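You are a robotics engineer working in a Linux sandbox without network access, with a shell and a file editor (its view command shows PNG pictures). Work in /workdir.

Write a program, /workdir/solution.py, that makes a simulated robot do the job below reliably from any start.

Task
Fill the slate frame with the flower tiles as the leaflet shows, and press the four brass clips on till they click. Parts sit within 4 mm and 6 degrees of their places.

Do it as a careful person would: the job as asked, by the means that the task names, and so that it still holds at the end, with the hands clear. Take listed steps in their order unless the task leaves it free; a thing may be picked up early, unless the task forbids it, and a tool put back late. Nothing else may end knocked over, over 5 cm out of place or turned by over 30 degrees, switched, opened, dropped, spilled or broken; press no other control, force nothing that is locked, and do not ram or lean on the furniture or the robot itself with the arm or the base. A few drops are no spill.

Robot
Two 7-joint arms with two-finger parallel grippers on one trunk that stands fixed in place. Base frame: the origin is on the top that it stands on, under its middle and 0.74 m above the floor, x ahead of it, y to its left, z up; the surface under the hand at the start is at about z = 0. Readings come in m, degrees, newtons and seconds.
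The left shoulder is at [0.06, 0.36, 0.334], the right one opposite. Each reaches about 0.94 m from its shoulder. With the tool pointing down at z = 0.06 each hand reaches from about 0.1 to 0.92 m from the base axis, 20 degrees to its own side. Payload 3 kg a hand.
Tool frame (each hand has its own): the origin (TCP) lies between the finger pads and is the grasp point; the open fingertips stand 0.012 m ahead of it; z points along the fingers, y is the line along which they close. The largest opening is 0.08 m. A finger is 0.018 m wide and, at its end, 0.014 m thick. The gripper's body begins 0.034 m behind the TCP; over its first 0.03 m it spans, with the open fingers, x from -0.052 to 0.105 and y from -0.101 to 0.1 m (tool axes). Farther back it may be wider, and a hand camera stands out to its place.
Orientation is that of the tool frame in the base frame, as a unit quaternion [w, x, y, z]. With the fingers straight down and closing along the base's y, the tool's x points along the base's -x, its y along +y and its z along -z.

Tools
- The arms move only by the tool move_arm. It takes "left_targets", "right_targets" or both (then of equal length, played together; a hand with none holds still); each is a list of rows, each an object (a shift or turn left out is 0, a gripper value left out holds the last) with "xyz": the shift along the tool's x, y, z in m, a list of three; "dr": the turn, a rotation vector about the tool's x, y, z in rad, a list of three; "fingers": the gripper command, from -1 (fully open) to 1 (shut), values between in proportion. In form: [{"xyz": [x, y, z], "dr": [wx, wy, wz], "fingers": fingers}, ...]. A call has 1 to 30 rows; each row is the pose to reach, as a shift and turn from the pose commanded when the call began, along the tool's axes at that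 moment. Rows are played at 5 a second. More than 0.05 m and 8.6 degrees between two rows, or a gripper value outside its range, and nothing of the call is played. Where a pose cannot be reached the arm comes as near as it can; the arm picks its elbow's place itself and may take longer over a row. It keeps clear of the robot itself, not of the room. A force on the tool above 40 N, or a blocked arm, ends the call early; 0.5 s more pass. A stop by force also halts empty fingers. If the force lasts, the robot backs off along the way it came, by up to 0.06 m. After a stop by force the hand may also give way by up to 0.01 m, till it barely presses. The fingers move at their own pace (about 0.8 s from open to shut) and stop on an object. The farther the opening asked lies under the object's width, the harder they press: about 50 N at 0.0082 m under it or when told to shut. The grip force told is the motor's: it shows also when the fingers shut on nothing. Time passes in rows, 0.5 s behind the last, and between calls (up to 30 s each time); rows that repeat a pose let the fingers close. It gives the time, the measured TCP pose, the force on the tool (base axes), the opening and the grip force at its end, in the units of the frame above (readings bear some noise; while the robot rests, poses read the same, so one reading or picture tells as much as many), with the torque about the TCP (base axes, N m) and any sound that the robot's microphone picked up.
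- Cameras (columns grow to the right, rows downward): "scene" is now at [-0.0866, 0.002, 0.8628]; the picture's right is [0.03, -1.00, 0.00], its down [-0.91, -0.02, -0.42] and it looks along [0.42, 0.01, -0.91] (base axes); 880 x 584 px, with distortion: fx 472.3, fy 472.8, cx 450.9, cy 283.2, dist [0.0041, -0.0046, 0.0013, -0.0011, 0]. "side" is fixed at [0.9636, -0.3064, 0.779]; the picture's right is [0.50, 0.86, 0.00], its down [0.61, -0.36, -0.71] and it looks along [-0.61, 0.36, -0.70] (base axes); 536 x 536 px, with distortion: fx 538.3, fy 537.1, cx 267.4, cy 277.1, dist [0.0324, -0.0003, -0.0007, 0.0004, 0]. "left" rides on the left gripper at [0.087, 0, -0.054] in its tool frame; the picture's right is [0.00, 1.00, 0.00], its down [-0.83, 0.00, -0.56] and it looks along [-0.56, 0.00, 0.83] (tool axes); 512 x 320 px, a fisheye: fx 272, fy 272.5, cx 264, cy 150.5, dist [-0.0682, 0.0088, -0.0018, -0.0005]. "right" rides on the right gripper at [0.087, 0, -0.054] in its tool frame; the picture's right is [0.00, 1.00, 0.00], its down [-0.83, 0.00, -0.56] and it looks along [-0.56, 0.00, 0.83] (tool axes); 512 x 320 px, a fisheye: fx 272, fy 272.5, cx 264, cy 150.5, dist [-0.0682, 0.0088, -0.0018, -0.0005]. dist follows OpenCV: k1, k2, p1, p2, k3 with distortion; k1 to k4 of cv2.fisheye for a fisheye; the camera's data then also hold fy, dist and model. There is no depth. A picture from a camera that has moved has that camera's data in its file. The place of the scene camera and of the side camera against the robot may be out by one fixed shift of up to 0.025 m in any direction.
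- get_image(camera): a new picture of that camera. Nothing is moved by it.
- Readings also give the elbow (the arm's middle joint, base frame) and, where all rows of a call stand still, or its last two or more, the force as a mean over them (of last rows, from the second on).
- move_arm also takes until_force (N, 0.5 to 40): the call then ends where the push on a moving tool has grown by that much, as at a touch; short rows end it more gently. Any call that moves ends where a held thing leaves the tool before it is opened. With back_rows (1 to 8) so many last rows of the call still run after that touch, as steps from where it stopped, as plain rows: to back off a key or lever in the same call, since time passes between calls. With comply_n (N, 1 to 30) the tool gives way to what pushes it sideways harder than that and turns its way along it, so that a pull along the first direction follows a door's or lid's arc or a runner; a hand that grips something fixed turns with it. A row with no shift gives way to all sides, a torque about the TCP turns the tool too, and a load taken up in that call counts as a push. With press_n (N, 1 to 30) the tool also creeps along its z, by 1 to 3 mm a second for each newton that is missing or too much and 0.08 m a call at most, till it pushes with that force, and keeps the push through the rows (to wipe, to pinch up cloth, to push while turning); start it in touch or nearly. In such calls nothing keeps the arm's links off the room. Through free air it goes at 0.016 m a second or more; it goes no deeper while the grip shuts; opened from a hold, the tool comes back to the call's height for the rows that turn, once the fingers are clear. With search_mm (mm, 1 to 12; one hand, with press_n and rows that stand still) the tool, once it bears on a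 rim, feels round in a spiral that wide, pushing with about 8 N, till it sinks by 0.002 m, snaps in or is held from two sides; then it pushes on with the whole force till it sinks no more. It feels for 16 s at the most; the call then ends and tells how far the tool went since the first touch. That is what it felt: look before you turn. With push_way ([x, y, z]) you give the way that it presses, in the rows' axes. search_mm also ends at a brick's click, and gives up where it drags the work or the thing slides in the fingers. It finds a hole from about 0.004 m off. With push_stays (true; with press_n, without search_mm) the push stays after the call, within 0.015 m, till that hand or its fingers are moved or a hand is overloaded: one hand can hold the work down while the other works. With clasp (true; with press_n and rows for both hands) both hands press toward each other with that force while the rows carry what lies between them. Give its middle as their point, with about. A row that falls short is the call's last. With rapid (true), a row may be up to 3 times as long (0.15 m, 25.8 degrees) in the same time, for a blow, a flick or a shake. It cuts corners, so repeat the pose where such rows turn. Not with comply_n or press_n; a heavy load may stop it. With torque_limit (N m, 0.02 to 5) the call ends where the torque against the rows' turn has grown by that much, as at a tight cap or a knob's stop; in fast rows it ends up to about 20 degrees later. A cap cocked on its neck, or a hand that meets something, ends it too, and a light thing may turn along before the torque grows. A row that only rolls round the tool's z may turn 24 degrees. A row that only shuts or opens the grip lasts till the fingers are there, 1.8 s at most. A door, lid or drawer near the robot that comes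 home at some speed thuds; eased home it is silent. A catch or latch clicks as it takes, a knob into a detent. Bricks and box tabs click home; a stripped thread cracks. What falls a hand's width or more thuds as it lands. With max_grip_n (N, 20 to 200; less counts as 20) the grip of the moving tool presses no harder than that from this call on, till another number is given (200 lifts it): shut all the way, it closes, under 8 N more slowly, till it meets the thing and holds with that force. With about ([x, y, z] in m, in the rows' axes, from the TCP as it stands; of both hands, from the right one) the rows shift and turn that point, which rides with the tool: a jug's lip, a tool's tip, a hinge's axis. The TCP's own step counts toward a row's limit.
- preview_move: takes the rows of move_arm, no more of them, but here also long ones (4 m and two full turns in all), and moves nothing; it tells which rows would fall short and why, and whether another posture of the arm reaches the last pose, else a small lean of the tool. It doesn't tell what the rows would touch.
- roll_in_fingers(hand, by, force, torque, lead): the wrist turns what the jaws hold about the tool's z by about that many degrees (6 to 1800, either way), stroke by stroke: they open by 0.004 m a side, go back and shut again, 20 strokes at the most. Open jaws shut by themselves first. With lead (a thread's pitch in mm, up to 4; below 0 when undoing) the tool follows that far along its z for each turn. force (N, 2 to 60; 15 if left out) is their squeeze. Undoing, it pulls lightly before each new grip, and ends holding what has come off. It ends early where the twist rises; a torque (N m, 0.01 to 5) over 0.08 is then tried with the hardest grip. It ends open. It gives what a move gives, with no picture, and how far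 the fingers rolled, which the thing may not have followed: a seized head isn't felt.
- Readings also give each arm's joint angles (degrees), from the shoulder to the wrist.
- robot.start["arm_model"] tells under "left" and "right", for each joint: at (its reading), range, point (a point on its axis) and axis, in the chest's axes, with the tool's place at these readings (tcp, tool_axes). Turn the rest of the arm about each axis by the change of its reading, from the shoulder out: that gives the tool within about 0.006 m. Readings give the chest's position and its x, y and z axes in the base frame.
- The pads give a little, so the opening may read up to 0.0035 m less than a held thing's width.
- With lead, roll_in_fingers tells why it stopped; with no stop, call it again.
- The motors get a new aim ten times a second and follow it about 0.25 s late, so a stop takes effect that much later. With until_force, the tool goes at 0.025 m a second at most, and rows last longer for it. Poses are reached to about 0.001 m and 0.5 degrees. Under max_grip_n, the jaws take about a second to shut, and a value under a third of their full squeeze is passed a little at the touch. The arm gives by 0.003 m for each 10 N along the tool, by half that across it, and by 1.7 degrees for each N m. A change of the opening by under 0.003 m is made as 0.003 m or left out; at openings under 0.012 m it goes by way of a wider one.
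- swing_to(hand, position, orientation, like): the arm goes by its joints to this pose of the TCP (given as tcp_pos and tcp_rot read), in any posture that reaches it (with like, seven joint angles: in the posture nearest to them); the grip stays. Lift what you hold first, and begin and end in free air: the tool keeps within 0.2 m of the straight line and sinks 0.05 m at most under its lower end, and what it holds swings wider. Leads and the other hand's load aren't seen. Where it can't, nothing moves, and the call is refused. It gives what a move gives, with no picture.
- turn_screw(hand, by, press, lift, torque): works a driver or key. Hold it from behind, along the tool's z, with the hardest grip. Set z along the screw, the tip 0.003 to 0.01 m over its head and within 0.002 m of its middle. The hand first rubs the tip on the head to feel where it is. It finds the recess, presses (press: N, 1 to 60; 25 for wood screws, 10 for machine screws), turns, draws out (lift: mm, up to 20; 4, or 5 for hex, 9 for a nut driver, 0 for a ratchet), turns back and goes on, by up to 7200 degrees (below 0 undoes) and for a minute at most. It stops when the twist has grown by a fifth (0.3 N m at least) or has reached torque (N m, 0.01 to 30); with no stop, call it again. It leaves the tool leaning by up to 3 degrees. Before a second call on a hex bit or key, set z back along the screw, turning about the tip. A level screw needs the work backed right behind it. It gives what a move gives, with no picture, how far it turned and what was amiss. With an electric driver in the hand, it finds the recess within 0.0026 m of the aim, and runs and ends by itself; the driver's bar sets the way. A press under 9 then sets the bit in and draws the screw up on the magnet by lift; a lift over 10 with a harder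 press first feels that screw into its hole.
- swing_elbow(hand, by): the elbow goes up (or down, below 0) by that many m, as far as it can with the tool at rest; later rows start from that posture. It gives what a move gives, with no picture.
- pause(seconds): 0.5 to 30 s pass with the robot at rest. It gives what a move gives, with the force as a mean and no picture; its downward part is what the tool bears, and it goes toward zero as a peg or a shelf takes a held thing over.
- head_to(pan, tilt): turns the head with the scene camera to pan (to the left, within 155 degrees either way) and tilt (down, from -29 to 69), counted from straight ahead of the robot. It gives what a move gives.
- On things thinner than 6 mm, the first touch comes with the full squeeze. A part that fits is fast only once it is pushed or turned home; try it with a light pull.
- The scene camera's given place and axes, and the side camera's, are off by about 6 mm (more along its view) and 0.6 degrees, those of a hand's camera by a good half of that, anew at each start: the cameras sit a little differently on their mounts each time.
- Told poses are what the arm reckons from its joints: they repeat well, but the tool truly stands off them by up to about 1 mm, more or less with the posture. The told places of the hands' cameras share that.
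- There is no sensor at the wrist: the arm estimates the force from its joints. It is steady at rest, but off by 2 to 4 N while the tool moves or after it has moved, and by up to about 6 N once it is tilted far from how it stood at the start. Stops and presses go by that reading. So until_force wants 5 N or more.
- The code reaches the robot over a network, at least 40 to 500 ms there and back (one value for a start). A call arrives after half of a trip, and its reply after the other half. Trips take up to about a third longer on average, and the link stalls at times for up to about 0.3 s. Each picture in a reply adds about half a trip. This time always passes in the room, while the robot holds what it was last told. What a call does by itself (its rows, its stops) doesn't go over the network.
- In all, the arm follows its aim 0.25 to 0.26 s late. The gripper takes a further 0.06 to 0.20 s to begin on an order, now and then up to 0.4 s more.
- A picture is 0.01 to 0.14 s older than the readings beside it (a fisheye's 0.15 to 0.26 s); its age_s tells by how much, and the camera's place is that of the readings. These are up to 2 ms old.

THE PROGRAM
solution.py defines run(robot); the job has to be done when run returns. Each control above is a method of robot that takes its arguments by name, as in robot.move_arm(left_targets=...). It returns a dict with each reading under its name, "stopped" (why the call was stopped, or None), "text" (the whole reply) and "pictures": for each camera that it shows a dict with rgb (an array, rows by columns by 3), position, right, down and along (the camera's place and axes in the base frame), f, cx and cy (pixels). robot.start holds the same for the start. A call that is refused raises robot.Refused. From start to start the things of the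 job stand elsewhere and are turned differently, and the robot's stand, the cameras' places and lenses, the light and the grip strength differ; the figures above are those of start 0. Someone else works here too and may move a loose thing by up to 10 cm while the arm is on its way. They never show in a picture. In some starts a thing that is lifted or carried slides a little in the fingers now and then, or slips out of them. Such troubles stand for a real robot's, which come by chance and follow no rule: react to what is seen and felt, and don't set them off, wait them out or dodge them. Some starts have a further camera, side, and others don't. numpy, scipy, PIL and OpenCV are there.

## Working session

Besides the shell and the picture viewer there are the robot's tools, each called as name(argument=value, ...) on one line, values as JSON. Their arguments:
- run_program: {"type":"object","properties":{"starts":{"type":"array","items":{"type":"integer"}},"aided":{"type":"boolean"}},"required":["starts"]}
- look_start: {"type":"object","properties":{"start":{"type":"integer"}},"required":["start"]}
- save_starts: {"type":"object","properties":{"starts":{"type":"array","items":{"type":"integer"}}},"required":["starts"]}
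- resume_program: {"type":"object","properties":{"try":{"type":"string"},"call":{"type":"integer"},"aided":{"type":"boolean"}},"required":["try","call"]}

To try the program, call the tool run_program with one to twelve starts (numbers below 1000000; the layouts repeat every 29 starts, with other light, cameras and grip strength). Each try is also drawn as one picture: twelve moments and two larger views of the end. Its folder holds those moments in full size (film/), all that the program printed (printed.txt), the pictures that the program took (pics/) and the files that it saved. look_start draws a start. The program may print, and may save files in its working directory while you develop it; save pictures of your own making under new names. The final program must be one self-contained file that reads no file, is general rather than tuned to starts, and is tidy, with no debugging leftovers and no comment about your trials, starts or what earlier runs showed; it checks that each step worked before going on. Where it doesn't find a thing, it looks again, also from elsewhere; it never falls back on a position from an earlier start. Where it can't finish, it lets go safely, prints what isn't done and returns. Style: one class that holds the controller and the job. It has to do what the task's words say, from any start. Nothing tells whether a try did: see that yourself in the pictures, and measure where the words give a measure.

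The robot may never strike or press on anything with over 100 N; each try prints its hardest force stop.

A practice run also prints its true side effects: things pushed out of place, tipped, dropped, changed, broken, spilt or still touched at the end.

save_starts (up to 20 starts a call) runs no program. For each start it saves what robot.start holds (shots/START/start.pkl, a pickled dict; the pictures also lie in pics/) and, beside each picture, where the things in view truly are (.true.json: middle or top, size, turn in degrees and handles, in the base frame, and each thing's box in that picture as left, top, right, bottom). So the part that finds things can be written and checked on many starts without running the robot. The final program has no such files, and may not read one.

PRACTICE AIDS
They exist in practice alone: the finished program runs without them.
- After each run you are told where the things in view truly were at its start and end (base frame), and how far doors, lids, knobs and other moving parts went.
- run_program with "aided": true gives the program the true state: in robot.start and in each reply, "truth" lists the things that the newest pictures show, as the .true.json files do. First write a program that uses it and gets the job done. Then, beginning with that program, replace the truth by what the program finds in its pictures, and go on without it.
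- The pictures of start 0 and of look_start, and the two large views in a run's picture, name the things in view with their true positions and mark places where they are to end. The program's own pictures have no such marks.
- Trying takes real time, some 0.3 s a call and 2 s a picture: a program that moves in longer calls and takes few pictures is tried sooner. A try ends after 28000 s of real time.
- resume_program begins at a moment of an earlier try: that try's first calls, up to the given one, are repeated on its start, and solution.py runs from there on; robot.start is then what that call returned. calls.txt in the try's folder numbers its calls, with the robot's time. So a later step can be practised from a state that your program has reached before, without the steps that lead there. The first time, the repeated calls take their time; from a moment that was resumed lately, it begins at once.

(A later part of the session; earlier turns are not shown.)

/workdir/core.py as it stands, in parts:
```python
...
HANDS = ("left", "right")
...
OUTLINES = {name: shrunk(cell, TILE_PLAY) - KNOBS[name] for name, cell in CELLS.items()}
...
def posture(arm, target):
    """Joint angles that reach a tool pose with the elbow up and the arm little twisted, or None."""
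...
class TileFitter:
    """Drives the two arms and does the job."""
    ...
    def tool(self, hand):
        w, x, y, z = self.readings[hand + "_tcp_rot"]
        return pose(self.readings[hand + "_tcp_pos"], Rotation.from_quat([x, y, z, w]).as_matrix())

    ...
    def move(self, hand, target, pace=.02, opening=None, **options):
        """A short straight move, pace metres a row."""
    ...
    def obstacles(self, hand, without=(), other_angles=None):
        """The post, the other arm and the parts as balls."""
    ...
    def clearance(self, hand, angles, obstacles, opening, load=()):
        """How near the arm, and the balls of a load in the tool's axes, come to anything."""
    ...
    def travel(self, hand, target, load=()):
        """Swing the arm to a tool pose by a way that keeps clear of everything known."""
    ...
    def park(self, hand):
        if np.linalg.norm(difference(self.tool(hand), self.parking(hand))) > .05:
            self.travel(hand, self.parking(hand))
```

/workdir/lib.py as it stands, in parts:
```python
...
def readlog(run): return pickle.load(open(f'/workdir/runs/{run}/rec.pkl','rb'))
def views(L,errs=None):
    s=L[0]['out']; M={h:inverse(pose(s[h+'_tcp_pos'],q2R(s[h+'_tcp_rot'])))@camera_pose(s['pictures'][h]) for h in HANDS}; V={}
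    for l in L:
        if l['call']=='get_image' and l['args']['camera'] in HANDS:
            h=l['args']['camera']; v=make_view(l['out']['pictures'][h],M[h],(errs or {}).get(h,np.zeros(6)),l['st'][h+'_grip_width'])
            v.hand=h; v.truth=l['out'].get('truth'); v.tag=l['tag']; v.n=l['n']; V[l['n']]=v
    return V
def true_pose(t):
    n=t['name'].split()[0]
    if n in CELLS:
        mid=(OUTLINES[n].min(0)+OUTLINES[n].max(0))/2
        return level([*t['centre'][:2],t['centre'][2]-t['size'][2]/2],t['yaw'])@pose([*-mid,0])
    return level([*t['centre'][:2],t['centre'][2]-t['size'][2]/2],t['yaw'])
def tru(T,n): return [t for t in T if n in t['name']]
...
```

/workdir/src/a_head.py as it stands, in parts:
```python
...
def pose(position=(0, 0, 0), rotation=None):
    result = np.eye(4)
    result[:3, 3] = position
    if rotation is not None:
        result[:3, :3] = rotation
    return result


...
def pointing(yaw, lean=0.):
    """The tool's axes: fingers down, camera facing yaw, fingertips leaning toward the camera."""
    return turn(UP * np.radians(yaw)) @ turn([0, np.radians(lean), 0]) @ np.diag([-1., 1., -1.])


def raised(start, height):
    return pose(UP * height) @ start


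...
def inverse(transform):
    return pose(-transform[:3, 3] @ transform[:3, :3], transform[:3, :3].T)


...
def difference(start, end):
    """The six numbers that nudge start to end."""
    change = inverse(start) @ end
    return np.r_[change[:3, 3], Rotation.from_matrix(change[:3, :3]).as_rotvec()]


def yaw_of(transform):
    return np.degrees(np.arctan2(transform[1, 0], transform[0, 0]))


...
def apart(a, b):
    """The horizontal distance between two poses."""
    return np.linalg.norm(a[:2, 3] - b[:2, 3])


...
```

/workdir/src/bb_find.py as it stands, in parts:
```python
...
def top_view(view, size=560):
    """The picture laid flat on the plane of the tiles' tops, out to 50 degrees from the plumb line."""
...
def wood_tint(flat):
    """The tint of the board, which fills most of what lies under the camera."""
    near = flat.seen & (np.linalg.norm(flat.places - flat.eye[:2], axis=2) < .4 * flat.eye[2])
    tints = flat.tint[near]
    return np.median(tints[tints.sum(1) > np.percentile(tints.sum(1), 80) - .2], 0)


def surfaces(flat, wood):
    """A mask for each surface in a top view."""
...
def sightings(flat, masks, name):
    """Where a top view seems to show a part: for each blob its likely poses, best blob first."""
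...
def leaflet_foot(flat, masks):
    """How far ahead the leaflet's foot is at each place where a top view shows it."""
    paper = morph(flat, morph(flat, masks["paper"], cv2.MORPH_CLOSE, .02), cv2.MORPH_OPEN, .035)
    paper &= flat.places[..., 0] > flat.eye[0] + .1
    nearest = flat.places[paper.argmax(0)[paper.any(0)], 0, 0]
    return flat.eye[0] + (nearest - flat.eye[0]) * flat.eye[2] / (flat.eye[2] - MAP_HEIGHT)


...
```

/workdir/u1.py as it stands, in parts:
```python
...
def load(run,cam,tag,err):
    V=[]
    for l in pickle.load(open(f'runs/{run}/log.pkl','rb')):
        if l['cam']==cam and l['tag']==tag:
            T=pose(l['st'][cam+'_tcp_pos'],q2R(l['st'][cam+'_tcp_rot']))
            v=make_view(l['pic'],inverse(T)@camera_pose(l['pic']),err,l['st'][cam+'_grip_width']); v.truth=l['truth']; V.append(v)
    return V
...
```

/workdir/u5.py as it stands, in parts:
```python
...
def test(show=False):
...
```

run_program(starts=[6,10,13,21,22,27], aided=true)

```text
start 6: the program ran to its end; ended at 18 s after 12 calls; force stops 0; side effects: none; picture: runs/014_start6/film.png
truly, at the start (base frame, m): slate frame middle [0.296, -0.16, 0.027], turned -180.0 degrees; green flower tile middle [0.178, -0.515, 0.021], turned -151.0 degrees; yellow flower tile middle [0.468, 0.037, 0.026], turned -167.0 degrees; blue flower tile middle [0.433, -0.368, 0.028], turned -179.0 degrees; pink flower tile middle [0.226, 0.218, 0.026], turned -11.0 degrees; red flower tile middle [0.261, -0.378, 0.026], turned -110.0 degrees; teal flower tile middle [0.46, 0.164, 0.028], turned -151.0 degrees; orange flower tile middle [0.169, 0.075, 0.014], turned 91.0 degrees; purple flower tile middle [0.417, -0.541, 0.028], turned -91.0 degrees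; brass clip middle [0.517, -0.088, 0.02], turned 139.0 degrees; brass clip middle [0.46, -0.286, 0.02], turned -19.0 degrees; brass clip middle [0.331, 0.041, 0.02], turned -122.0 degrees; brass clip middle [0.502, -0.341, 0.02], turned -72.0 degrees; tile panel leaflet middle [0.657, -0.159, 0.133], turned -90.0 degrees; rubber stamp middle [0.848, -0.36, 0.179], turned -90.0 degrees; panel ware board middle [0.375, -0.17, 0.006], turned -90.0 degrees
truly, at the end (base frame, m): slate frame middle [0.296, -0.16, 0.027], turned -180.0 degrees; green flower tile middle [0.178, -0.515, 0.021], turned -151.0 degrees; yellow flower tile middle [0.468, 0.037, 0.026], turned -167.0 degrees; blue flower tile middle [0.433, -0.368, 0.028], turned -179.0 degrees; pink flower tile middle [0.226, 0.218, 0.026], turned -11.0 degrees; red flower tile middle [0.261, -0.378, 0.026], turned -110.0 degrees; teal flower tile middle [0.46, 0.164, 0.028], turned -151.0 degrees; orange flower tile middle [0.169, 0.075, 0.014], turned 91.0 degrees; purple flower tile middle [0.417, -0.541, 0.028], turned -91.0 degrees; brass clip middle [0.517, -0.088, 0.02], turned 139.0 degrees; brass clip middle [0.46, -0.286, 0.02], turned -19.0 degrees; brass clip middle [0.331, 0.041, 0.02], turned -122.0 degrees; brass clip middle [0.502, -0.341, 0.02], turned -72.0 degrees; panel ware board middle [0.375, -0.17, 0.006], turned -90.0 degrees; tile panel leaflet middle [0.657, -0.159, 0.133], turned -90.0 degrees

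start 10: the program ran to its end; ended at 17 s after 12 calls; force stops 0; side effects: none; picture: runs/014_start10/film.png
truly, at the start (base frame, m): slate frame middle [0.229, -0.145, 0.027], turned 174.0 degrees; green flower tile middle [0.23, -0.445, 0.028], turned -47.0 degrees; yellow flower tile middle [0.478, 0.063, 0.026], turned -76.0 degrees; blue flower tile middle [0.363, -0.324, 0.028], turned 0.0 degrees; pink flower tile middle [0.222, 0.273, 0.026], turned 43.0 degrees; red flower tile middle [0.186, -0.306, 0.021], turned 141.0 degrees; teal flower tile middle [0.41, 0.221, 0.028], turned 101.0 degrees; orange flower tile middle [0.216, 0.055, 0.026], turned -86.0 degrees; purple flower tile middle [0.434, -0.477, 0.028], turned 11.0 degrees; brass clip middle [0.526, -0.031, 0.02], turned 91.0 degrees; brass clip middle [0.515, -0.256, 0.02], turned -97.0 degrees; brass clip middle [0.437, -0.072, 0.02], turned -44.0 degrees; brass clip middle [0.522, -0.162, 0.02], turned -155.0 degrees; tile panel leaflet middle [0.652, -0.12, 0.133], turned -90.0 degrees; rubber stamp middle [0.848, -0.31, 0.179], turned -90.0 degrees; delivery note middle [0.883, -0.53, 0.14], its own corners [[0.809, -0.635, 0.14], [0.957, -0.635, 0.14], [0.957, -0.425, 0.14], [0.809, -0.425, 0.14]], 100% lying open
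truly, at the end (base frame, m): slate frame middle [0.229, -0.145, 0.027], turned 174.0 degrees; green flower tile middle [0.23, -0.445, 0.028], turned -47.0 degrees; yellow flower tile middle [0.478, 0.063, 0.026], turned -76.0 degrees; blue flower tile middle [0.363, -0.324, 0.028], turned 0.0 degrees; pink flower tile middle [0.222, 0.273, 0.026], turned 43.0 degrees; red flower tile middle [0.186, -0.306, 0.021], turned 141.0 degrees; teal flower tile middle [0.41, 0.221, 0.028], turned 101.0 degrees; orange flower tile middle [0.216, 0.055, 0.026], turned -86.0 degrees; purple flower tile middle [0.434, -0.477, 0.028], turned 11.0 degrees; brass clip middle [0.526, -0.031, 0.02], turned 91.0 degrees; brass clip middle [0.515, -0.256, 0.02], turned -97.0 degrees; brass clip middle [0.437, -0.072, 0.02], turned -44.0 degrees; brass clip middle [0.522, -0.162, 0.02], turned -155.0 degrees; panel ware board middle [0.375, -0.12, 0.006], turned -90.0 degrees; tile panel leaflet middle [0.652, -0.12, 0.133], turned -90.0 degrees

start 13: the program ran to its end; ended at 19 s after 12 calls; force stops 0; side effects: none; picture: runs/014_start13/film.png
truly, at the start (base frame, m): slate frame middle [0.222, 0.02, 0.027], turned -178.0 degrees; green flower tile middle [0.226, -0.276, 0.028], turned -175.0 degrees; yellow flower tile middle [0.35, 0.176, 0.026], turned 38.0 degrees; blue flower tile middle [0.342, -0.144, 0.028], turned 129.0 degrees; pink flower tile middle [0.217, 0.418, 0.026], turned -38.0 degrees; red flower tile middle [0.154, -0.155, 0.014], turned -22.0 degrees; teal flower tile middle [0.386, 0.399, 0.028], turned -124.0 degrees; orange flower tile middle [0.232, 0.159, 0.026], turned 107.0 degrees; purple flower tile middle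 [0.357, -0.309, 0.028], turned -94.0 degrees; brass clip middle [0.487, 0.205, 0.02], turned 143.0 degrees; brass clip middle [0.458, -0.018, 0.02], turned -154.0 degrees; brass clip middle [0.443, -0.186, 0.02], turned 130.0 degrees; brass clip middle [0.478, -0.097, 0.02], turned -95.0 degrees; tile panel leaflet middle [0.645, 0.002, 0.133], turned -91.0 degrees; panel ware board middle [0.348, 0.011, 0.006], turned -88.0 degrees; ink pad middle [0.888, -0.07, 0.147], turned 0.0 degrees
truly, at the end (base frame, m): slate frame middle [0.222, 0.02, 0.027], turned -178.0 degrees; green flower tile middle [0.226, -0.276, 0.028], turned -175.0 degrees; yellow flower tile middle [0.35, 0.176, 0.026], turned 38.0 degrees; blue flower tile middle [0.342, -0.144, 0.028], turned 129.0 degrees; pink flower tile middle [0.217, 0.418, 0.026], turned -38.0 degrees; red flower tile middle [0.154, -0.155, 0.014], turned -22.0 degrees; teal flower tile middle [0.386, 0.399, 0.028], turned -124.0 degrees; orange flower tile middle [0.232, 0.159, 0.026], turned 107.0 degrees; purple flower tile middle [0.357, -0.309, 0.028], turned -94.0 degrees; brass clip middle [0.487, 0.205, 0.02], turned 143.0 degrees; brass clip middle [0.458, -0.018, 0.02], turned -154.0 degrees; brass clip middle [0.443, -0.186, 0.02], turned 130.0 degrees; brass clip middle [0.478, -0.097, 0.02], turned -95.0 degrees; panel ware board middle [0.348, 0.011, 0.006], turned -88.0 degrees; tile panel leaflet middle [0.645, 0.002, 0.133], turned -91.0 degrees

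start 21: the program ran to its end; ended at 22 s after 12 calls; force stops 0; side effects: none; picture: runs/014_start21/film.png
truly, at the start (base frame, m): slate frame middle [0.21, -0.138, 0.027], turned 3.0 degrees; green flower tile middle [0.262, -0.483, 0.028], turned 39.0 degrees; yellow flower tile middle [0.355, 0.04, 0.026], turned -126.0 degrees; blue flower tile middle [0.457, -0.167, 0.028], turned -133.0 degrees; pink flower tile middle [0.244, 0.208, 0.026], turned -170.0 degrees; red flower tile middle [0.225, -0.367, 0.026], turned 102.0 degrees; teal flower tile middle [0.376, 0.247, 0.028], turned 75.0 degrees; orange flower tile middle [0.162, 0.017, 0.019], turned -1.0 degrees; purple flower tile middle [0.457, -0.4, 0.028], turned -18.0 degrees; brass clip middle [0.493, -0.056, 0.02], turned -125.0 degrees; brass clip middle [0.476, 0.027, 0.02], turned -113.0 degrees; brass clip middle [0.494, -0.249, 0.02], turned 60.0 degrees; brass clip middle [0.438, -0.277, 0.02], turned -91.0 degrees; tile panel leaflet middle [0.652, -0.138, 0.133], turned -90.0 degrees; panel ware board middle [0.356, -0.155, 0.006], turned -91.0 degrees; rubber stamp middle [0.848, -0.36, 0.179], turned -90.0 degrees
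truly, at the end (base frame, m): slate frame middle [0.21, -0.138, 0.027], turned 3.0 degrees; green flower tile middle [0.262, -0.483, 0.028], turned 39.0 degrees; yellow flower tile middle [0.355, 0.04, 0.026], turned -126.0 degrees; blue flower tile middle [0.457, -0.167, 0.028], turned -133.0 degrees; pink flower tile middle [0.244, 0.208, 0.026], turned -170.0 degrees; red flower tile middle [0.225, -0.367, 0.026], turned 102.0 degrees; teal flower tile middle [0.376, 0.247, 0.028], turned 75.0 degrees; orange flower tile middle [0.162, 0.017, 0.019], turned -1.0 degrees; purple flower tile middle [0.457, -0.4, 0.028], turned -18.0 degrees; brass clip middle [0.493, -0.056, 0.02], turned -125.0 degrees; brass clip middle [0.476, 0.027, 0.02], turned -113.0 degrees; brass clip middle [0.494, -0.249, 0.02], turned 60.0 degrees; brass clip middle [0.438, -0.277, 0.02], turned -91.0 degrees; panel ware board middle [0.356, -0.155, 0.006], turned -91.0 degrees; tile panel leaflet middle [0.652, -0.138, 0.133], turned -90.0 degrees

start 22: the program ran to its end; ended at 21 s after 12 calls; force stops 0; side effects: none; picture: runs/014_start22/film.png
truly, at the start (base frame, m): slate frame middle [0.24, -0.15, 0.028], turned 119.0 degrees; green flower tile middle [0.201, -0.535, 0.026], turned -55.0 degrees; yellow flower tile middle [0.476, 0.013, 0.026], turned -144.0 degrees; blue flower tile middle [0.363, -0.374, 0.028], turned 0.0 degrees; pink flower tile middle [0.226, 0.192, 0.026], turned 144.0 degrees; red flower tile middle [0.193, -0.416, 0.022], turned -163.0 degrees; teal flower tile middle [0.385, 0.183, 0.028], turned -51.0 degrees; orange flower tile middle [0.174, 0.052, 0.014], turned 1.0 degrees; purple flower tile middle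 [0.383, -0.558, 0.028], turned -173.0 degrees; brass clip middle [0.491, -0.102, 0.02], turned -67.0 degrees; brass clip middle [0.517, -0.208, 0.02], turned 144.0 degrees; brass clip middle [0.445, -0.319, 0.02], turned -156.0 degrees; brass clip middle [0.478, -0.159, 0.02], turned 91.0 degrees; tile panel leaflet middle [0.658, -0.123, 0.133], turned -89.0 degrees; panel ware board middle [0.375, -0.17, 0.006], turned -90.0 degrees
truly, at the end (base frame, m): slate frame middle [0.24, -0.15, 0.028], turned 119.0 degrees; green flower tile middle [0.201, -0.535, 0.026], turned -55.0 degrees; yellow flower tile middle [0.476, 0.013, 0.026], turned -144.0 degrees; blue flower tile middle [0.363, -0.374, 0.028], turned 0.0 degrees; pink flower tile middle [0.226, 0.192, 0.026], turned 144.0 degrees; red flower tile middle [0.193, -0.416, 0.022], turned -163.0 degrees; teal flower tile middle [0.385, 0.183, 0.028], turned -51.0 degrees; orange flower tile middle [0.174, 0.052, 0.014], turned 1.0 degrees; purple flower tile middle [0.383, -0.558, 0.028], turned -173.0 degrees; brass clip middle [0.491, -0.102, 0.02], turned -67.0 degrees; brass clip middle [0.517, -0.208, 0.02], turned 144.0 degrees; brass clip middle [0.445, -0.319, 0.02], turned -156.0 degrees; brass clip middle [0.478, -0.159, 0.02], turned 91.0 degrees; panel ware board middle [0.375, -0.17, 0.006], turned -90.0 degrees; tile panel leaflet middle [0.658, -0.123, 0.133], turned -89.0 degrees

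start 27: the program ran to its end; ended at 16 s after 12 calls; force stops 0; side effects: none; picture: runs/014_start27/film.png
truly, at the start (base frame, m): slate frame middle [0.32, -0.17, 0.028], turned -90.0 degrees; green flower tile middle [0.198, -0.495, 0.025], turned -85.0 degrees; yellow flower tile middle [0.337, 0.044, 0.026], turned -114.0 degrees; blue flower tile middle [0.363, -0.374, 0.028], turned 0.0 degrees; pink flower tile middle [0.19, 0.021, 0.022], turned 34.0 degrees; red flower tile middle [0.193, -0.369, 0.022], turned -147.0 degrees; teal flower tile middle [0.365, 0.238, 0.028], turned -177.0 degrees; orange flower tile middle [0.167, 0.152, 0.014], turned -26.0 degrees; purple flower tile middle [0.415, -0.565, 0.028], turned 146.0 degrees; brass clip middle [0.482, -0.338, 0.02], turned -148.0 degrees; brass clip middle [0.445, -0.1, 0.02], turned -44.0 degrees; brass clip middle [0.463, 0.007, 0.02], turned 75.0 degrees; brass clip middle [0.507, -0.151, 0.02], turned -49.0 degrees; tile panel leaflet middle [0.659, -0.157, 0.133], turned -91.0 degrees; panel ware board middle [0.375, -0.17, 0.006], turned -90.0 degrees; ink pad middle [0.888, -0.27, 0.147], turned 0.0 degrees
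truly, at the end (base frame, m): slate frame middle [0.32, -0.17, 0.028], turned -90.0 degrees; green flower tile middle [0.198, -0.495, 0.025], turned -85.0 degrees; yellow flower tile middle [0.337, 0.044, 0.026], turned -114.0 degrees; blue flower tile middle [0.363, -0.374, 0.028], turned 0.0 degrees; pink flower tile middle [0.19, 0.021, 0.022], turned 34.0 degrees; red flower tile middle [0.193, -0.369, 0.022], turned -147.0 degrees; teal flower tile middle [0.365, 0.238, 0.028], turned -177.0 degrees; orange flower tile middle [0.167, 0.152, 0.014], turned -26.0 degrees; purple flower tile middle [0.415, -0.565, 0.028], turned 146.0 degrees; brass clip middle [0.482, -0.338, 0.02], turned -148.0 degrees; brass clip middle [0.445, -0.1, 0.02], turned -44.0 degrees; brass clip middle [0.463, 0.007, 0.02], turned 75.0 degrees; brass clip middle [0.507, -0.151, 0.02], turned -49.0 degrees; panel ware board middle [0.375, -0.17, 0.006], turned -90.0 degrees; tile panel leaflet middle [0.659, -0.157, 0.133], turned -91.0 degrees
```

```bash
cd /workdir
cat > u9.py <<'EOF'
from lib import *
import glob
COL=dict(red=(0,0,200),teal=(150,150,0),orange=(0,120,255),purple=(160,0,120),green=(60,180,60),yellow=(0,200,220),blue=(220,60,0),pink=(190,150,255),frame=(40,40,40),paper=(255,255,255),wood=(120,150,170))
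I=[]
for run in sorted(glob.glob('runs/014*')):
    run=run[5:]; L=readlog(run); V=[v for v in views(L).values() if v.tag=='survey']; T=L[0]['out']['truth']; feet=[]; good={}; bad=[]; row=[]; t0=time.time()
    for v in V:
        fl=top_view(v); w=wood_tint(fl); M=surfaces(fl,w); feet+=list(leaflet_foot(fl,M))
        im=np.zeros((560,560,3),'u1')+100
        for n,c in COL.items(): im[M[n]]=c
        row.append(im[430:130:-1,::-1])
        for n in OUTLINES:
            for P in sightings(fl,M,n):
                p,m=P[0]; tt=tru(T,{'frame':'slate'}.get(n,n)); g=min((true_pose(t) for t in tt),key=lambda g:apart(g,p))
                dy=(yaw_of(inverse(g)@p)+90*(1+(n!='frame')))%(180*(1+(n!='frame')))-90*(1+(n!='frame')) if n!='clip' else 0
                if apart(g,p)<.02: good.setdefault(n,[]).append('%.1f/%d/%d'%(m*1e3,apart(g,p)*1e3,dy))
                else: bad.append((n,'%.1f'%(m*1e3),p[:2,3]))
    print(run,'%.1fs'%(time.time()-t0),w,'foot %.3f'%np.percentile(feet,10),'true %.3f'%(tru(T,'leaflet')[0]['centre'][0]-.0965)); print('  ',' '.join(f"{n}:{','.join(a)}" for n,a in good.items())); print('   BAD',bad)
    I.append(np.hstack(row))
cv2.imwrite('v/a.png',cv2.resize(np.vstack(I[:4]),None,fx=.7,fy=.7))
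EOF
python3 u9.py
```

```text
014_start10 1.4s [0.19 0.31] foot 0.554 true 0.555
   teal:0.5/11/104,0.7/2/-1,1.5/4/0 orange:0.7/15/1,0.7/8/1,1.1/10/1 yellow:1.0/14/0,0.6/6/0 pink:0.6/7/2,0.6/4/2,0.8/16/2 frame:6.8/6/2,2.0/5/0 clip:0.6/17/0,0.2/9/0,0.2/3/0,0.2/1/0,0.2/4/0,0.2/5/0 red:1.6/1/-2,1.8/3/-2 purple:1.0/1/-1,1.4/2/0 green:0.9/6/-3,1.5/4/2 blue:0.8/3/0,1.0/4/0
   BAD [('orange', '2.2', array([0.33, 0.83])), ('orange', '2.7', array([0.12, 0.53])), ('orange', '2.7', array([0.07, 0.7 ])), ('orange', '3.8', array([0.38, 0.66])), ('clip', '1.8', array([0.47, 0.77])), ('clip', '3.0', array([0.38, 0.8 ])), ('clip', '3.8', array([0.08, 0.68])), ('clip', '5.1', array([0.5 , 0.75])), ('clip', '4.2', array([0.53, 0.52])), ('yellow', '2.0', array([ 0.45, -0.81])), ('clip', '1.1', array([ 0.61, -0.24])), ('clip', '1.7', array([ 0.61, -0.27]))]
014_start13 1.4s [0.17 0.24] foot 0.554 true 0.548
   teal:0.8/6/-1,0.8/10/-1 orange:0.8/18/3,0.7/4/-2,1.1/8/3 yellow:0.6/17/2,0.7/4/2,1.3/11/-3 pink:0.8/4/-2,0.9/10/2 red:1.4/7/-2,2.1/11/95,1.4/6/1 frame:1.4/5/0,1.6/2/1 clip:0.2/10/0,0.3/13/0,0.4/0/0,0.2/8/0,0.2/3/0,0.2/7/0 purple:0.8/2/-1,0.6/7/-1 green:0.5/5/0,0.7/4/0 blue:0.9/7/1,0.6/4/1
   BAD [('orange', '2.5', array([0.13, 0.7 ])), ('orange', '10.2', array([0.37, 0.72])), ('orange', '17.3', array([0.37, 0.69])), ('green', '0.8', array([ 0.23, -0.3 ])), ('green', '4.2', array([0.38, 0.4 ])), ('blue', '0.6', array([ 0.35, -0.16])), ('orange', '3.8', array([ 0.45, -0.73])), ('yellow', '3.3', array([ 0.23, -0.61])), ('clip', '0.2', array([ 0.45, -0.04])), ('clip', '0.7', array([ 0.24, -0.8 ])), ('clip', '1.4', array([ 0.62, -0.14]))]
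014_start21 1.5s [0.14 0.31] foot 0.552 true 0.555
   teal:0.7/6/0,0.7/5/0,1.4/14/0 orange:1.5/6/1,1.2/5/-4,1.3/9/6,1.3/0/1 yellow:1.3/11/0,0.6/4/0,0.6/14/0,2.0/4/-9 pink:0.6/6/0,0.6/2/0,0.8/13/0 clip:0.3/2/0,0.2/8/0,0.3/2/0,0.4/14/0,0.2/4/0,0.3/4/0,0.2/2/0,0.3/15/0 blue:1.0/6/-2,0.7/1/-2 frame:5.9/18/-3,2.3/5/1 red:0.8/6/-2,1.6/4/-1 purple:0.7/1/-2 green:0.7/5/1,1.2/8/1
   BAD [('orange', '2.2', array([0.1 , 0.69])), ('orange', '5.6', array([0.12, 0.64])), ('orange', '7.9', array([0.34, 0.8 ])), ('orange', '12.9', array([0.37, 0.63])), ('clip', '3.1', array([0.61, 0.48])), ('orange', '2.8', array([0.14, 0.48])), ('orange', '3.3', array([0.24, 0.48])), ('orange', '23.4', array([0.37, 0.46])), ('orange', '3.3', array([ 0.24, -0.79])), ('orange', '10.6', array([ 0.44, -0.79])), ('clip', '2.0', array([ 0.61, -0.26]))]
014_start22 1.5s [0.2 0.3] foot 0.556 true 0.561
   teal:0.9/4/1,0.8/1/1,1.5/10/1 orange:0.8/0/-1,0.7/0/-1,1.1/14/4,0.9/11/-1 yellow:0.8/11/-1,0.6/0/-1,2.3/16/-1 pink:0.7/6/1,0.6/4/1,1.0/7/1 frame:3.8/5/0,3.8/8/0,2.7/8/0 clip:0.2/8/0,0.2/6/0,0.2/8/0,0.2/8/0,0.3/7/0 red:2.0/8/-1,2.7/4/2 purple:1.0/10/-1 green:1.4/7/-1,2.7/7/13 blue:0.7/9/0,1.1/15/0
   BAD [('orange', '6.8', array([0.34, 0.65])), ('orange', '6.9', array([0.33, 0.8 ])), ('orange', '15.9', array([0.37, 0.63])), ('orange', '35.8', array([0.38, 0.78])), ('yellow', '8.0', array([0.55, 0.5 ])), ('clip', '3.2', array([0.14, 0.65])), ('orange', '19.5', array([0.25, 0.54])), ('orange', '23.9', array([0.36, 0.45])), ('clip', '2.4', array([0.5 , 0.53])), ('clip', '1.3', array([ 0.63, -0.26])), ('pink', '2.8', array([ 0.37, -0.56])), ('clip', '7.4', array([ 0.47, -0.02]))]
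014_start27 1.4s [0.15 0.23] foot 0.564 true 0.562
   teal:1.3/3/1,1.1/3/2 orange:1.1/2/1,0.8/2/1,0.7/9/1 yellow:0.9/9/0,0.7/4/0,3.9/3/-7 pink:1.7/6/2,1.4/1/2,1.5/4/-4 clip:0.5/8/0,0.5/5/0,0.2/7/0,0.3/11/0,0.2/5/0,0.3/7/0 frame:6.0/3/0,1.0/6/0,1.0/3/0 red:1.5/3/3,2.0/3/3 green:1.3/4/0,1.6/5/-5 blue:0.6/3/0,0.8/9/0
   BAD [('orange', '2.1', array([0.1 , 0.63])), ('orange', '3.4', array([0.08, 0.69])), ('orange', '4.2', array([0.33, 0.81])), ('orange', '16.2', array([0.37, 0.63])), ('yellow', '3.9', array([0.51, 0.5 ])), ('orange', '2.4', array([ 0.25, -0.82])), ('clip', '0.4', array([0.47, 0.03])), ('teal', '1.3', array([0.36, 0.26]))]
014_start6 1.4s [0.14 0.23] foot 0.557 true 0.560
   orange:1.3/6/-1,0.7/1/-1,0.7/3/-1 yellow:1.0/2/2,0.7/1/2 pink:0.8/3/1,0.8/3/1,0.8/11/1 clip:0.3/3/0,0.3/2/0,1.1/4/0,0.2/8/0,0.3/7/0,0.4/14/0,0.2/9/0,0.2/7/0 teal:1.2/4/1,1.3/5/-4 red:0.8/2/0,1.2/1/0 purple:0.9/4/1,1.6/4/11 green:1.7/8/0 blue:0.9/5/-1,1.1/4/0 frame:2.4/5/1,2.9/3/0
   BAD [('orange', '3.4', array([0.08, 0.68])), ('orange', '3.7', array([0.34, 0.8 ])), ('orange', '4.6', array([0.37, 0.64])), ('yellow', '5.3', array([0.57, 0.51])), ('clip', '3.4', array([0.58, 0.47])), ('orange', '7.8', array([0.37, 0.47])), ('frame', '13.5', array([ 0.3 , -0.14])), ('clip', '1.2', array([ 0.63, -0.28])), ('green', '3.0', array([ 0.19, -0.49]))]
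```

View /workdir/v/a.png

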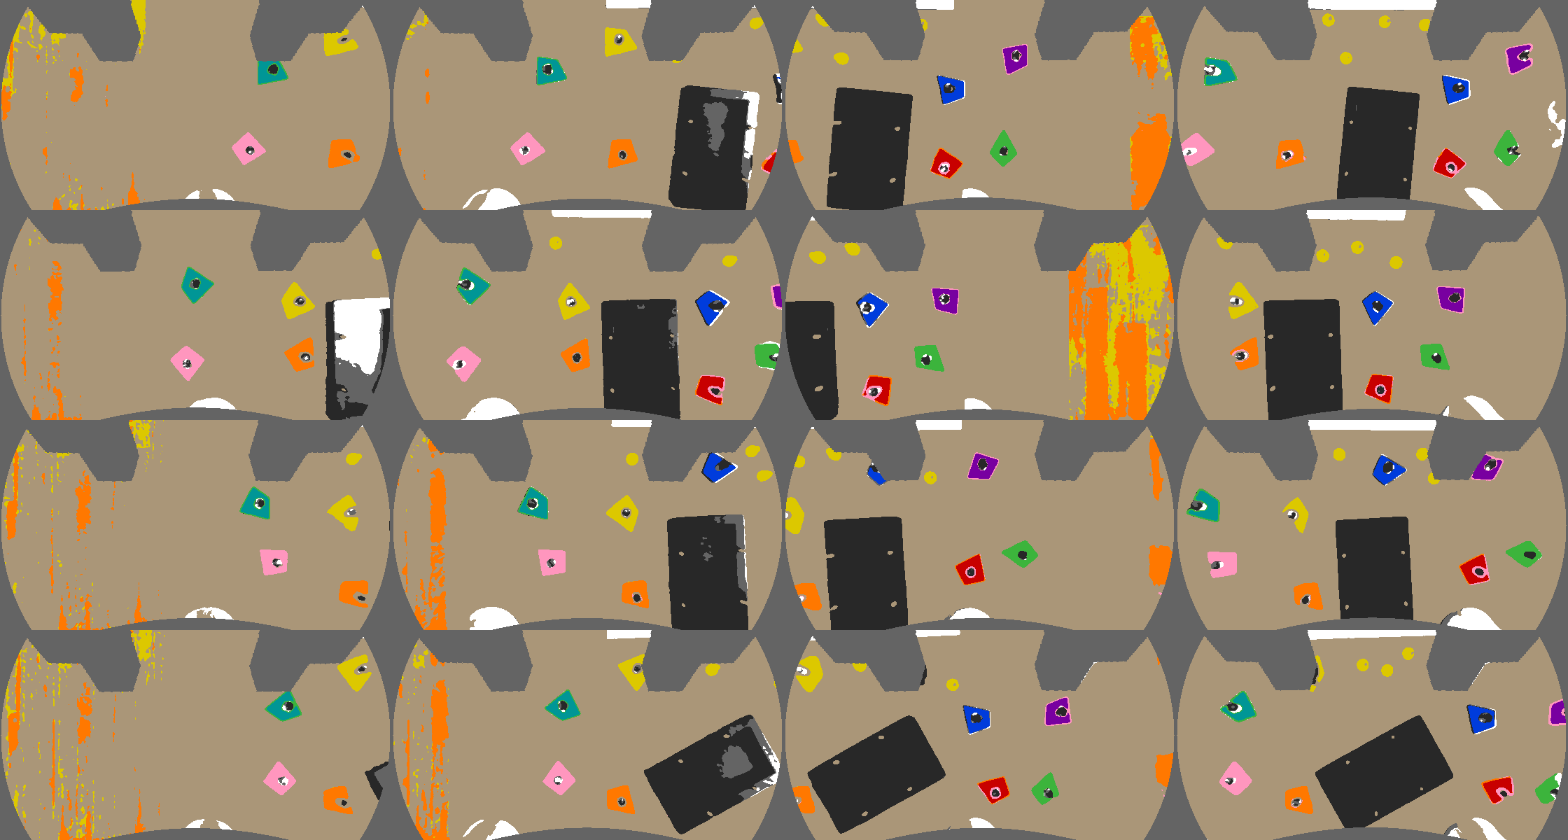

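```bash
cd /workdir
python3 - <<'EOF'
import pickle
L=pickle.load(open('/workdir/runs/011_start0/rec.pkl','rb'))
l=[l for l in L if l['n']==122][0]; print({k:v for k,v in l['out'].items() if not k.startswith(('left','right','chest','text','truth'))})
EOF
cat > solution.py <<'EOF'
import sys; sys.path.insert(0,'/workdir')
from lib import *
from rec import Rec
def run(robot):
    f=TileFitter(robot); out=[]; rng=np.random.default_rng(0)
    for h in HANDS: f.move(h,raised(f.tool(h),max(0,.34-f.tool(h)[2,3])),.04)
    f.park('left'); h='right'; f.travel(h,pose([.35,-.1,.15],pointing(40))); O=f.obstacles(h); n=0
    while n<420:
        zone=n%3
        p=[rng.uniform(.14,.3),(rng.uniform(.15,.5),rng.uniform(-.15,.15),rng.uniform(-.55,-.2))[zone],rng.choice([.03,.09])]
        lean=rng.choice([0,0,12,-12,24,-24,36,45]); yaw=rng.uniform(-180,180); T=pose(p,pointing(yaw,lean)); q=posture(f.arms[h],T)
        if q is None: continue
        c=f.clearance(h,q,O,.045)
        if not -.01<c<.06: continue
        n+=1; d=difference(f.tool(h),T)
        t=robot.preview_move(right_targets=[{'xyz':list(d[:3]),'dr':list(d[3:])}])['text']
        out.append((zone,p,yaw,lean,q,c,t))
    pickle.dump((out,f.readings,robot.start['arm_model']),open('orc.pkl','wb'))
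EOF
```

```text
{'stopped': None, 'time_s': 131.4, 'head pan, tilt': [1.6, 65.2], 'heard': 'snap', 'pictures': {}}
```

run_program(starts=[0], aided=true)

```text
start 0: the program ran to its end; ended at 35 s after 424 calls; force stops 0; side effects: none; picture: runs/015_start0/film.png
truly, at the start (base frame, m): slate frame middle [0.32, -0.07, 0.028], turned -90.0 degrees; green flower tile middle [0.246, -0.388, 0.028], turned 119.0 degrees; yellow flower tile middle [0.369, 0.125, 0.026], turned -125.0 degrees; blue flower tile middle [0.324, -0.281, 0.028], turned 29.0 degrees; pink flower tile middle [0.245, 0.289, 0.026], turned 37.0 degrees; red flower tile middle [0.169, -0.217, 0.019], turned -114.0 degrees; teal flower tile middle [0.385, 0.343, 0.028], turned -144.0 degrees; orange flower tile middle [0.177, -0.075, 0.021], turned 137.0 degrees; purple flower tile middle [0.499, -0.325, 0.028], turned 143.0 degrees; brass clip middle [0.441, -0.108, 0.02], turned -125.0 degrees; brass clip middle [0.51, -0.005, 0.02], turned -92.0 degrees; brass clip middle [0.501, -0.223, 0.02], turned 124.0 degrees; brass clip middle [0.503, -0.105, 0.02], turned -64.0 degrees; tile panel leaflet middle [0.652, -0.07, 0.133], turned -90.0 degrees; rubber stamp middle [0.848, -0.26, 0.179], turned -90.0 degrees; delivery note middle [0.883, -0.48, 0.14], its own corners [[0.809, -0.585, 0.14], [0.957, -0.585, 0.14], [0.957, -0.375, 0.14], [0.809, -0.375, 0.14]], 100% lying open
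truly, at the end (base frame, m): slate frame middle [0.32, -0.07, 0.028], turned -90.0 degrees; green flower tile middle [0.246, -0.388, 0.028], turned 119.0 degrees; yellow flower tile middle [0.369, 0.125, 0.026], turned -125.0 degrees; blue flower tile middle [0.324, -0.281, 0.028], turned 29.0 degrees; pink flower tile middle [0.245, 0.289, 0.026], turned 37.0 degrees; red flower tile middle [0.169, -0.217, 0.019], turned -114.0 degrees; teal flower tile middle [0.385, 0.343, 0.028], turned -144.0 degrees; orange flower tile middle [0.177, -0.075, 0.021], turned 137.0 degrees; purple flower tile middle [0.499, -0.325, 0.028], turned 143.0 degrees; brass clip middle [0.441, -0.108, 0.02], turned -125.0 degrees; brass clip middle [0.51, -0.005, 0.02], turned -92.0 degrees; brass clip middle [0.501, -0.223, 0.02], turned 124.0 degrees; brass clip middle [0.503, -0.105, 0.02], turned -64.0 degrees; panel ware board middle [0.375, -0.07, 0.006], turned -90.0 degrees; tile panel leaflet middle [0.652, -0.07, 0.133], turned -90.0 degrees
```

```bash
cd /workdir && python3 - <<'EOF'
import pickle,re,collections,numpy as np
out,rd,am=pickle.load(open('runs/015_start0/orc.pkl','rb'))
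print(collections.Counter(re.sub(r'[-\d.]+','#',o[6])[:260] for o in out).most_common(12))
ok=np.array([('every row' in o[6]) or ('another posture of the arm reaches' in o[6]) for o in out]); c=np.array([o[5] for o in out]); z=np.array([o[0] for o in out])
for zone in range(3):
    print(zone,[(a,'%d/%d'%(ok[(z==zone)&(c>=a/1e3)&(c<a/1e3+.01)].sum(),((z==zone)&(c>=a/1e3)&(c<a/1e3+.01)).sum())) for a in range(-10,60,10)])
for o,k in zip(out,ok):
    if not k and o[5]>.008: print(o[0],np.round(o[1],2),round(o[2]),o[3],np.degrees(o[4]).round(),'%.3f'%o[5])
EOF
```

```text
[('every row is in reach', 322), ("right hand would fall short: row # (row #: the arm would meet the robot's body; short by # m and # degrees; another posture of the arm reaches the last pose)", 26), ('right hand would fall short: row # (row #: the arm would meet the other arm; short by # m and # degrees; no clear posture reaches the last pose from here; it does with the tool turned by [#, #, #] degrees about the base axes)', 23), ('right hand would fall short: row # (row #: joint # at its end (# is at the shoulder); short by # m and # degrees; another posture of the arm reaches the last pose)', 18), ("right hand would fall short: row # (row #: the arm would meet the robot's body; short by # m and # degrees; no clear posture reaches the last pose from here; it does with the tool turned by [#, #, #] degrees about the base axes)", 17), ("right hand would fall short: row # (row #: the arm would meet the robot's body; short by # m and # degrees; no clear posture reaches the last pose from here)", 6), ('right hand would fall short: row # (row #: the arm would meet the other arm; short by # m and # degrees; another posture of the arm reaches the last pose)', 5), ('right hand would fall short: row # (row #: the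 arm would meet the other arm; short by # m and # degrees; no clear posture reaches the last pose from here)', 1), ('right hand would fall short: row # (row #: joint # at its end (# is at the shoulder); short by # m and # degrees; no clear posture reaches the last pose from here; it does with the tool turned by [#, #, #] degrees about the base axes)', 1), ('right hand would fall short: row # (row #: joint #, #, # at its end (# is at the shoulder); short by # m and # degrees; another posture of the arm reaches the last pose)', 1)]
0 [(-10, '5/21'), (0, '19/29'), (10, '12/19'), (20, '24/30'), (30, '9/11'), (40, '14/14'), (50, '16/16')]
1 [(-10, '5/6'), (0, '27/27'), (10, '23/23'), (20, '29/29'), (30, '9/9'), (40, '18/18'), (50, '28/28')]
2 [(-10, '2/3'), (0, '38/39'), (10, '33/37'), (20, '36/36'), (30, '2/2'), (40, '15/15'), (50, '8/8')]
0 [0.29 0.32 0.09] 96 12 [ 74.  53.  -3.  71.  -3.  67. -22.] 0.015
0 [0.22 0.26 0.09] -124 12 [  82.   33.   -5.  115.   -4.   21. -155.] 0.008
0 [0.23 0.38 0.09] -179 -24 [  66.   64.   12.   55.   13.   70. -114.] 0.031
0 [0.21 0.28 0.09] -104 45 [  77.   40.   -0.  125.    0.  -30. -180.] 0.009
0 [0.15 0.16 0.03] 59 36 [72. 44.  5. 99.  7. 72. 13.] 0.015
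0 [0.2  0.25 0.03] 30 0 [ 77.  40.  -0. 109.  -0.  31.  46.] 0.009
2 [ 0.24 -0.44  0.03] 59 36 [  1.   9.  -9. 172. -68.  34.   0.] 0.015
0 [0.18 0.23 0.03] -149 0 [  78.   38.   -0.  114.   -0.   29. -132.] 0.011
0 [0.21 0.25 0.09] 40 24 [68. 43.  6. 89.  9. 68. 28.] 0.018
0 [0.29 0.39 0.09] -94 0 [  73.   65.   -0.   52.   -0.   64. -193.] 0.016
2 [ 0.19 -0.21  0.03] 115 -12 [  74.    9.  -13.  171.  120.   13. -173.] 0.015
0 [0.27 0.3  0.09] 75 12 [73. 49. -0. 78. -0. 65. -2.] 0.022
0 [0.22 0.21 0.09] 68 24 [72. 40.  1. 95.  2. 69.  5.] 0.026
0 [0.28 0.34 0.09] 58 12 [71. 59.  1. 61.  2. 72. 13.] 0.025
0 [0.29 0.42 0.09] 120 -12 [ 69.  63.   6.  57.   5.  52. -52.] 0.029
0 [0.27 0.33 0.09] 145 0 [ 73.  47.  -0.  84.  -0.  49. -72.] 0.019
2 [ 0.25 -0.38  0.03] 103 12 [ -31.    8.   12.  172. -120.   14.   -4.] 0.014
0 [0.3  0.39 0.09] 116 0 [ 72.  63.  -0.  54.  -0.  62. -44.] 0.022
0 [0.28 0.47 0.09] 118 -24 [ 69.  79.  10.  32.   9.  54. -53.] 0.036
0 [0.27 0.34 0.03] -14 -12 [82. 57. -8. 78. -7. 47. 96.] 0.009
0 [0.18 0.2  0.03] 73 24 [ 76.  43.   1. 100.   1.  61.   3.] 0.011
0 [0.24 0.31 0.09] 122 0 [ 75.  43.  -0.  91.  -0.  46. -47.] 0.009
0 [0.3  0.3  0.09] 115 12 [ 76.  50.  -5.  77.  -5.  62. -39.] 0.021
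2 [ 0.27 -0.33  0.03] -121 24 [ 13.   7.  -6. 172. 127.  24.   3.] 0.018
```

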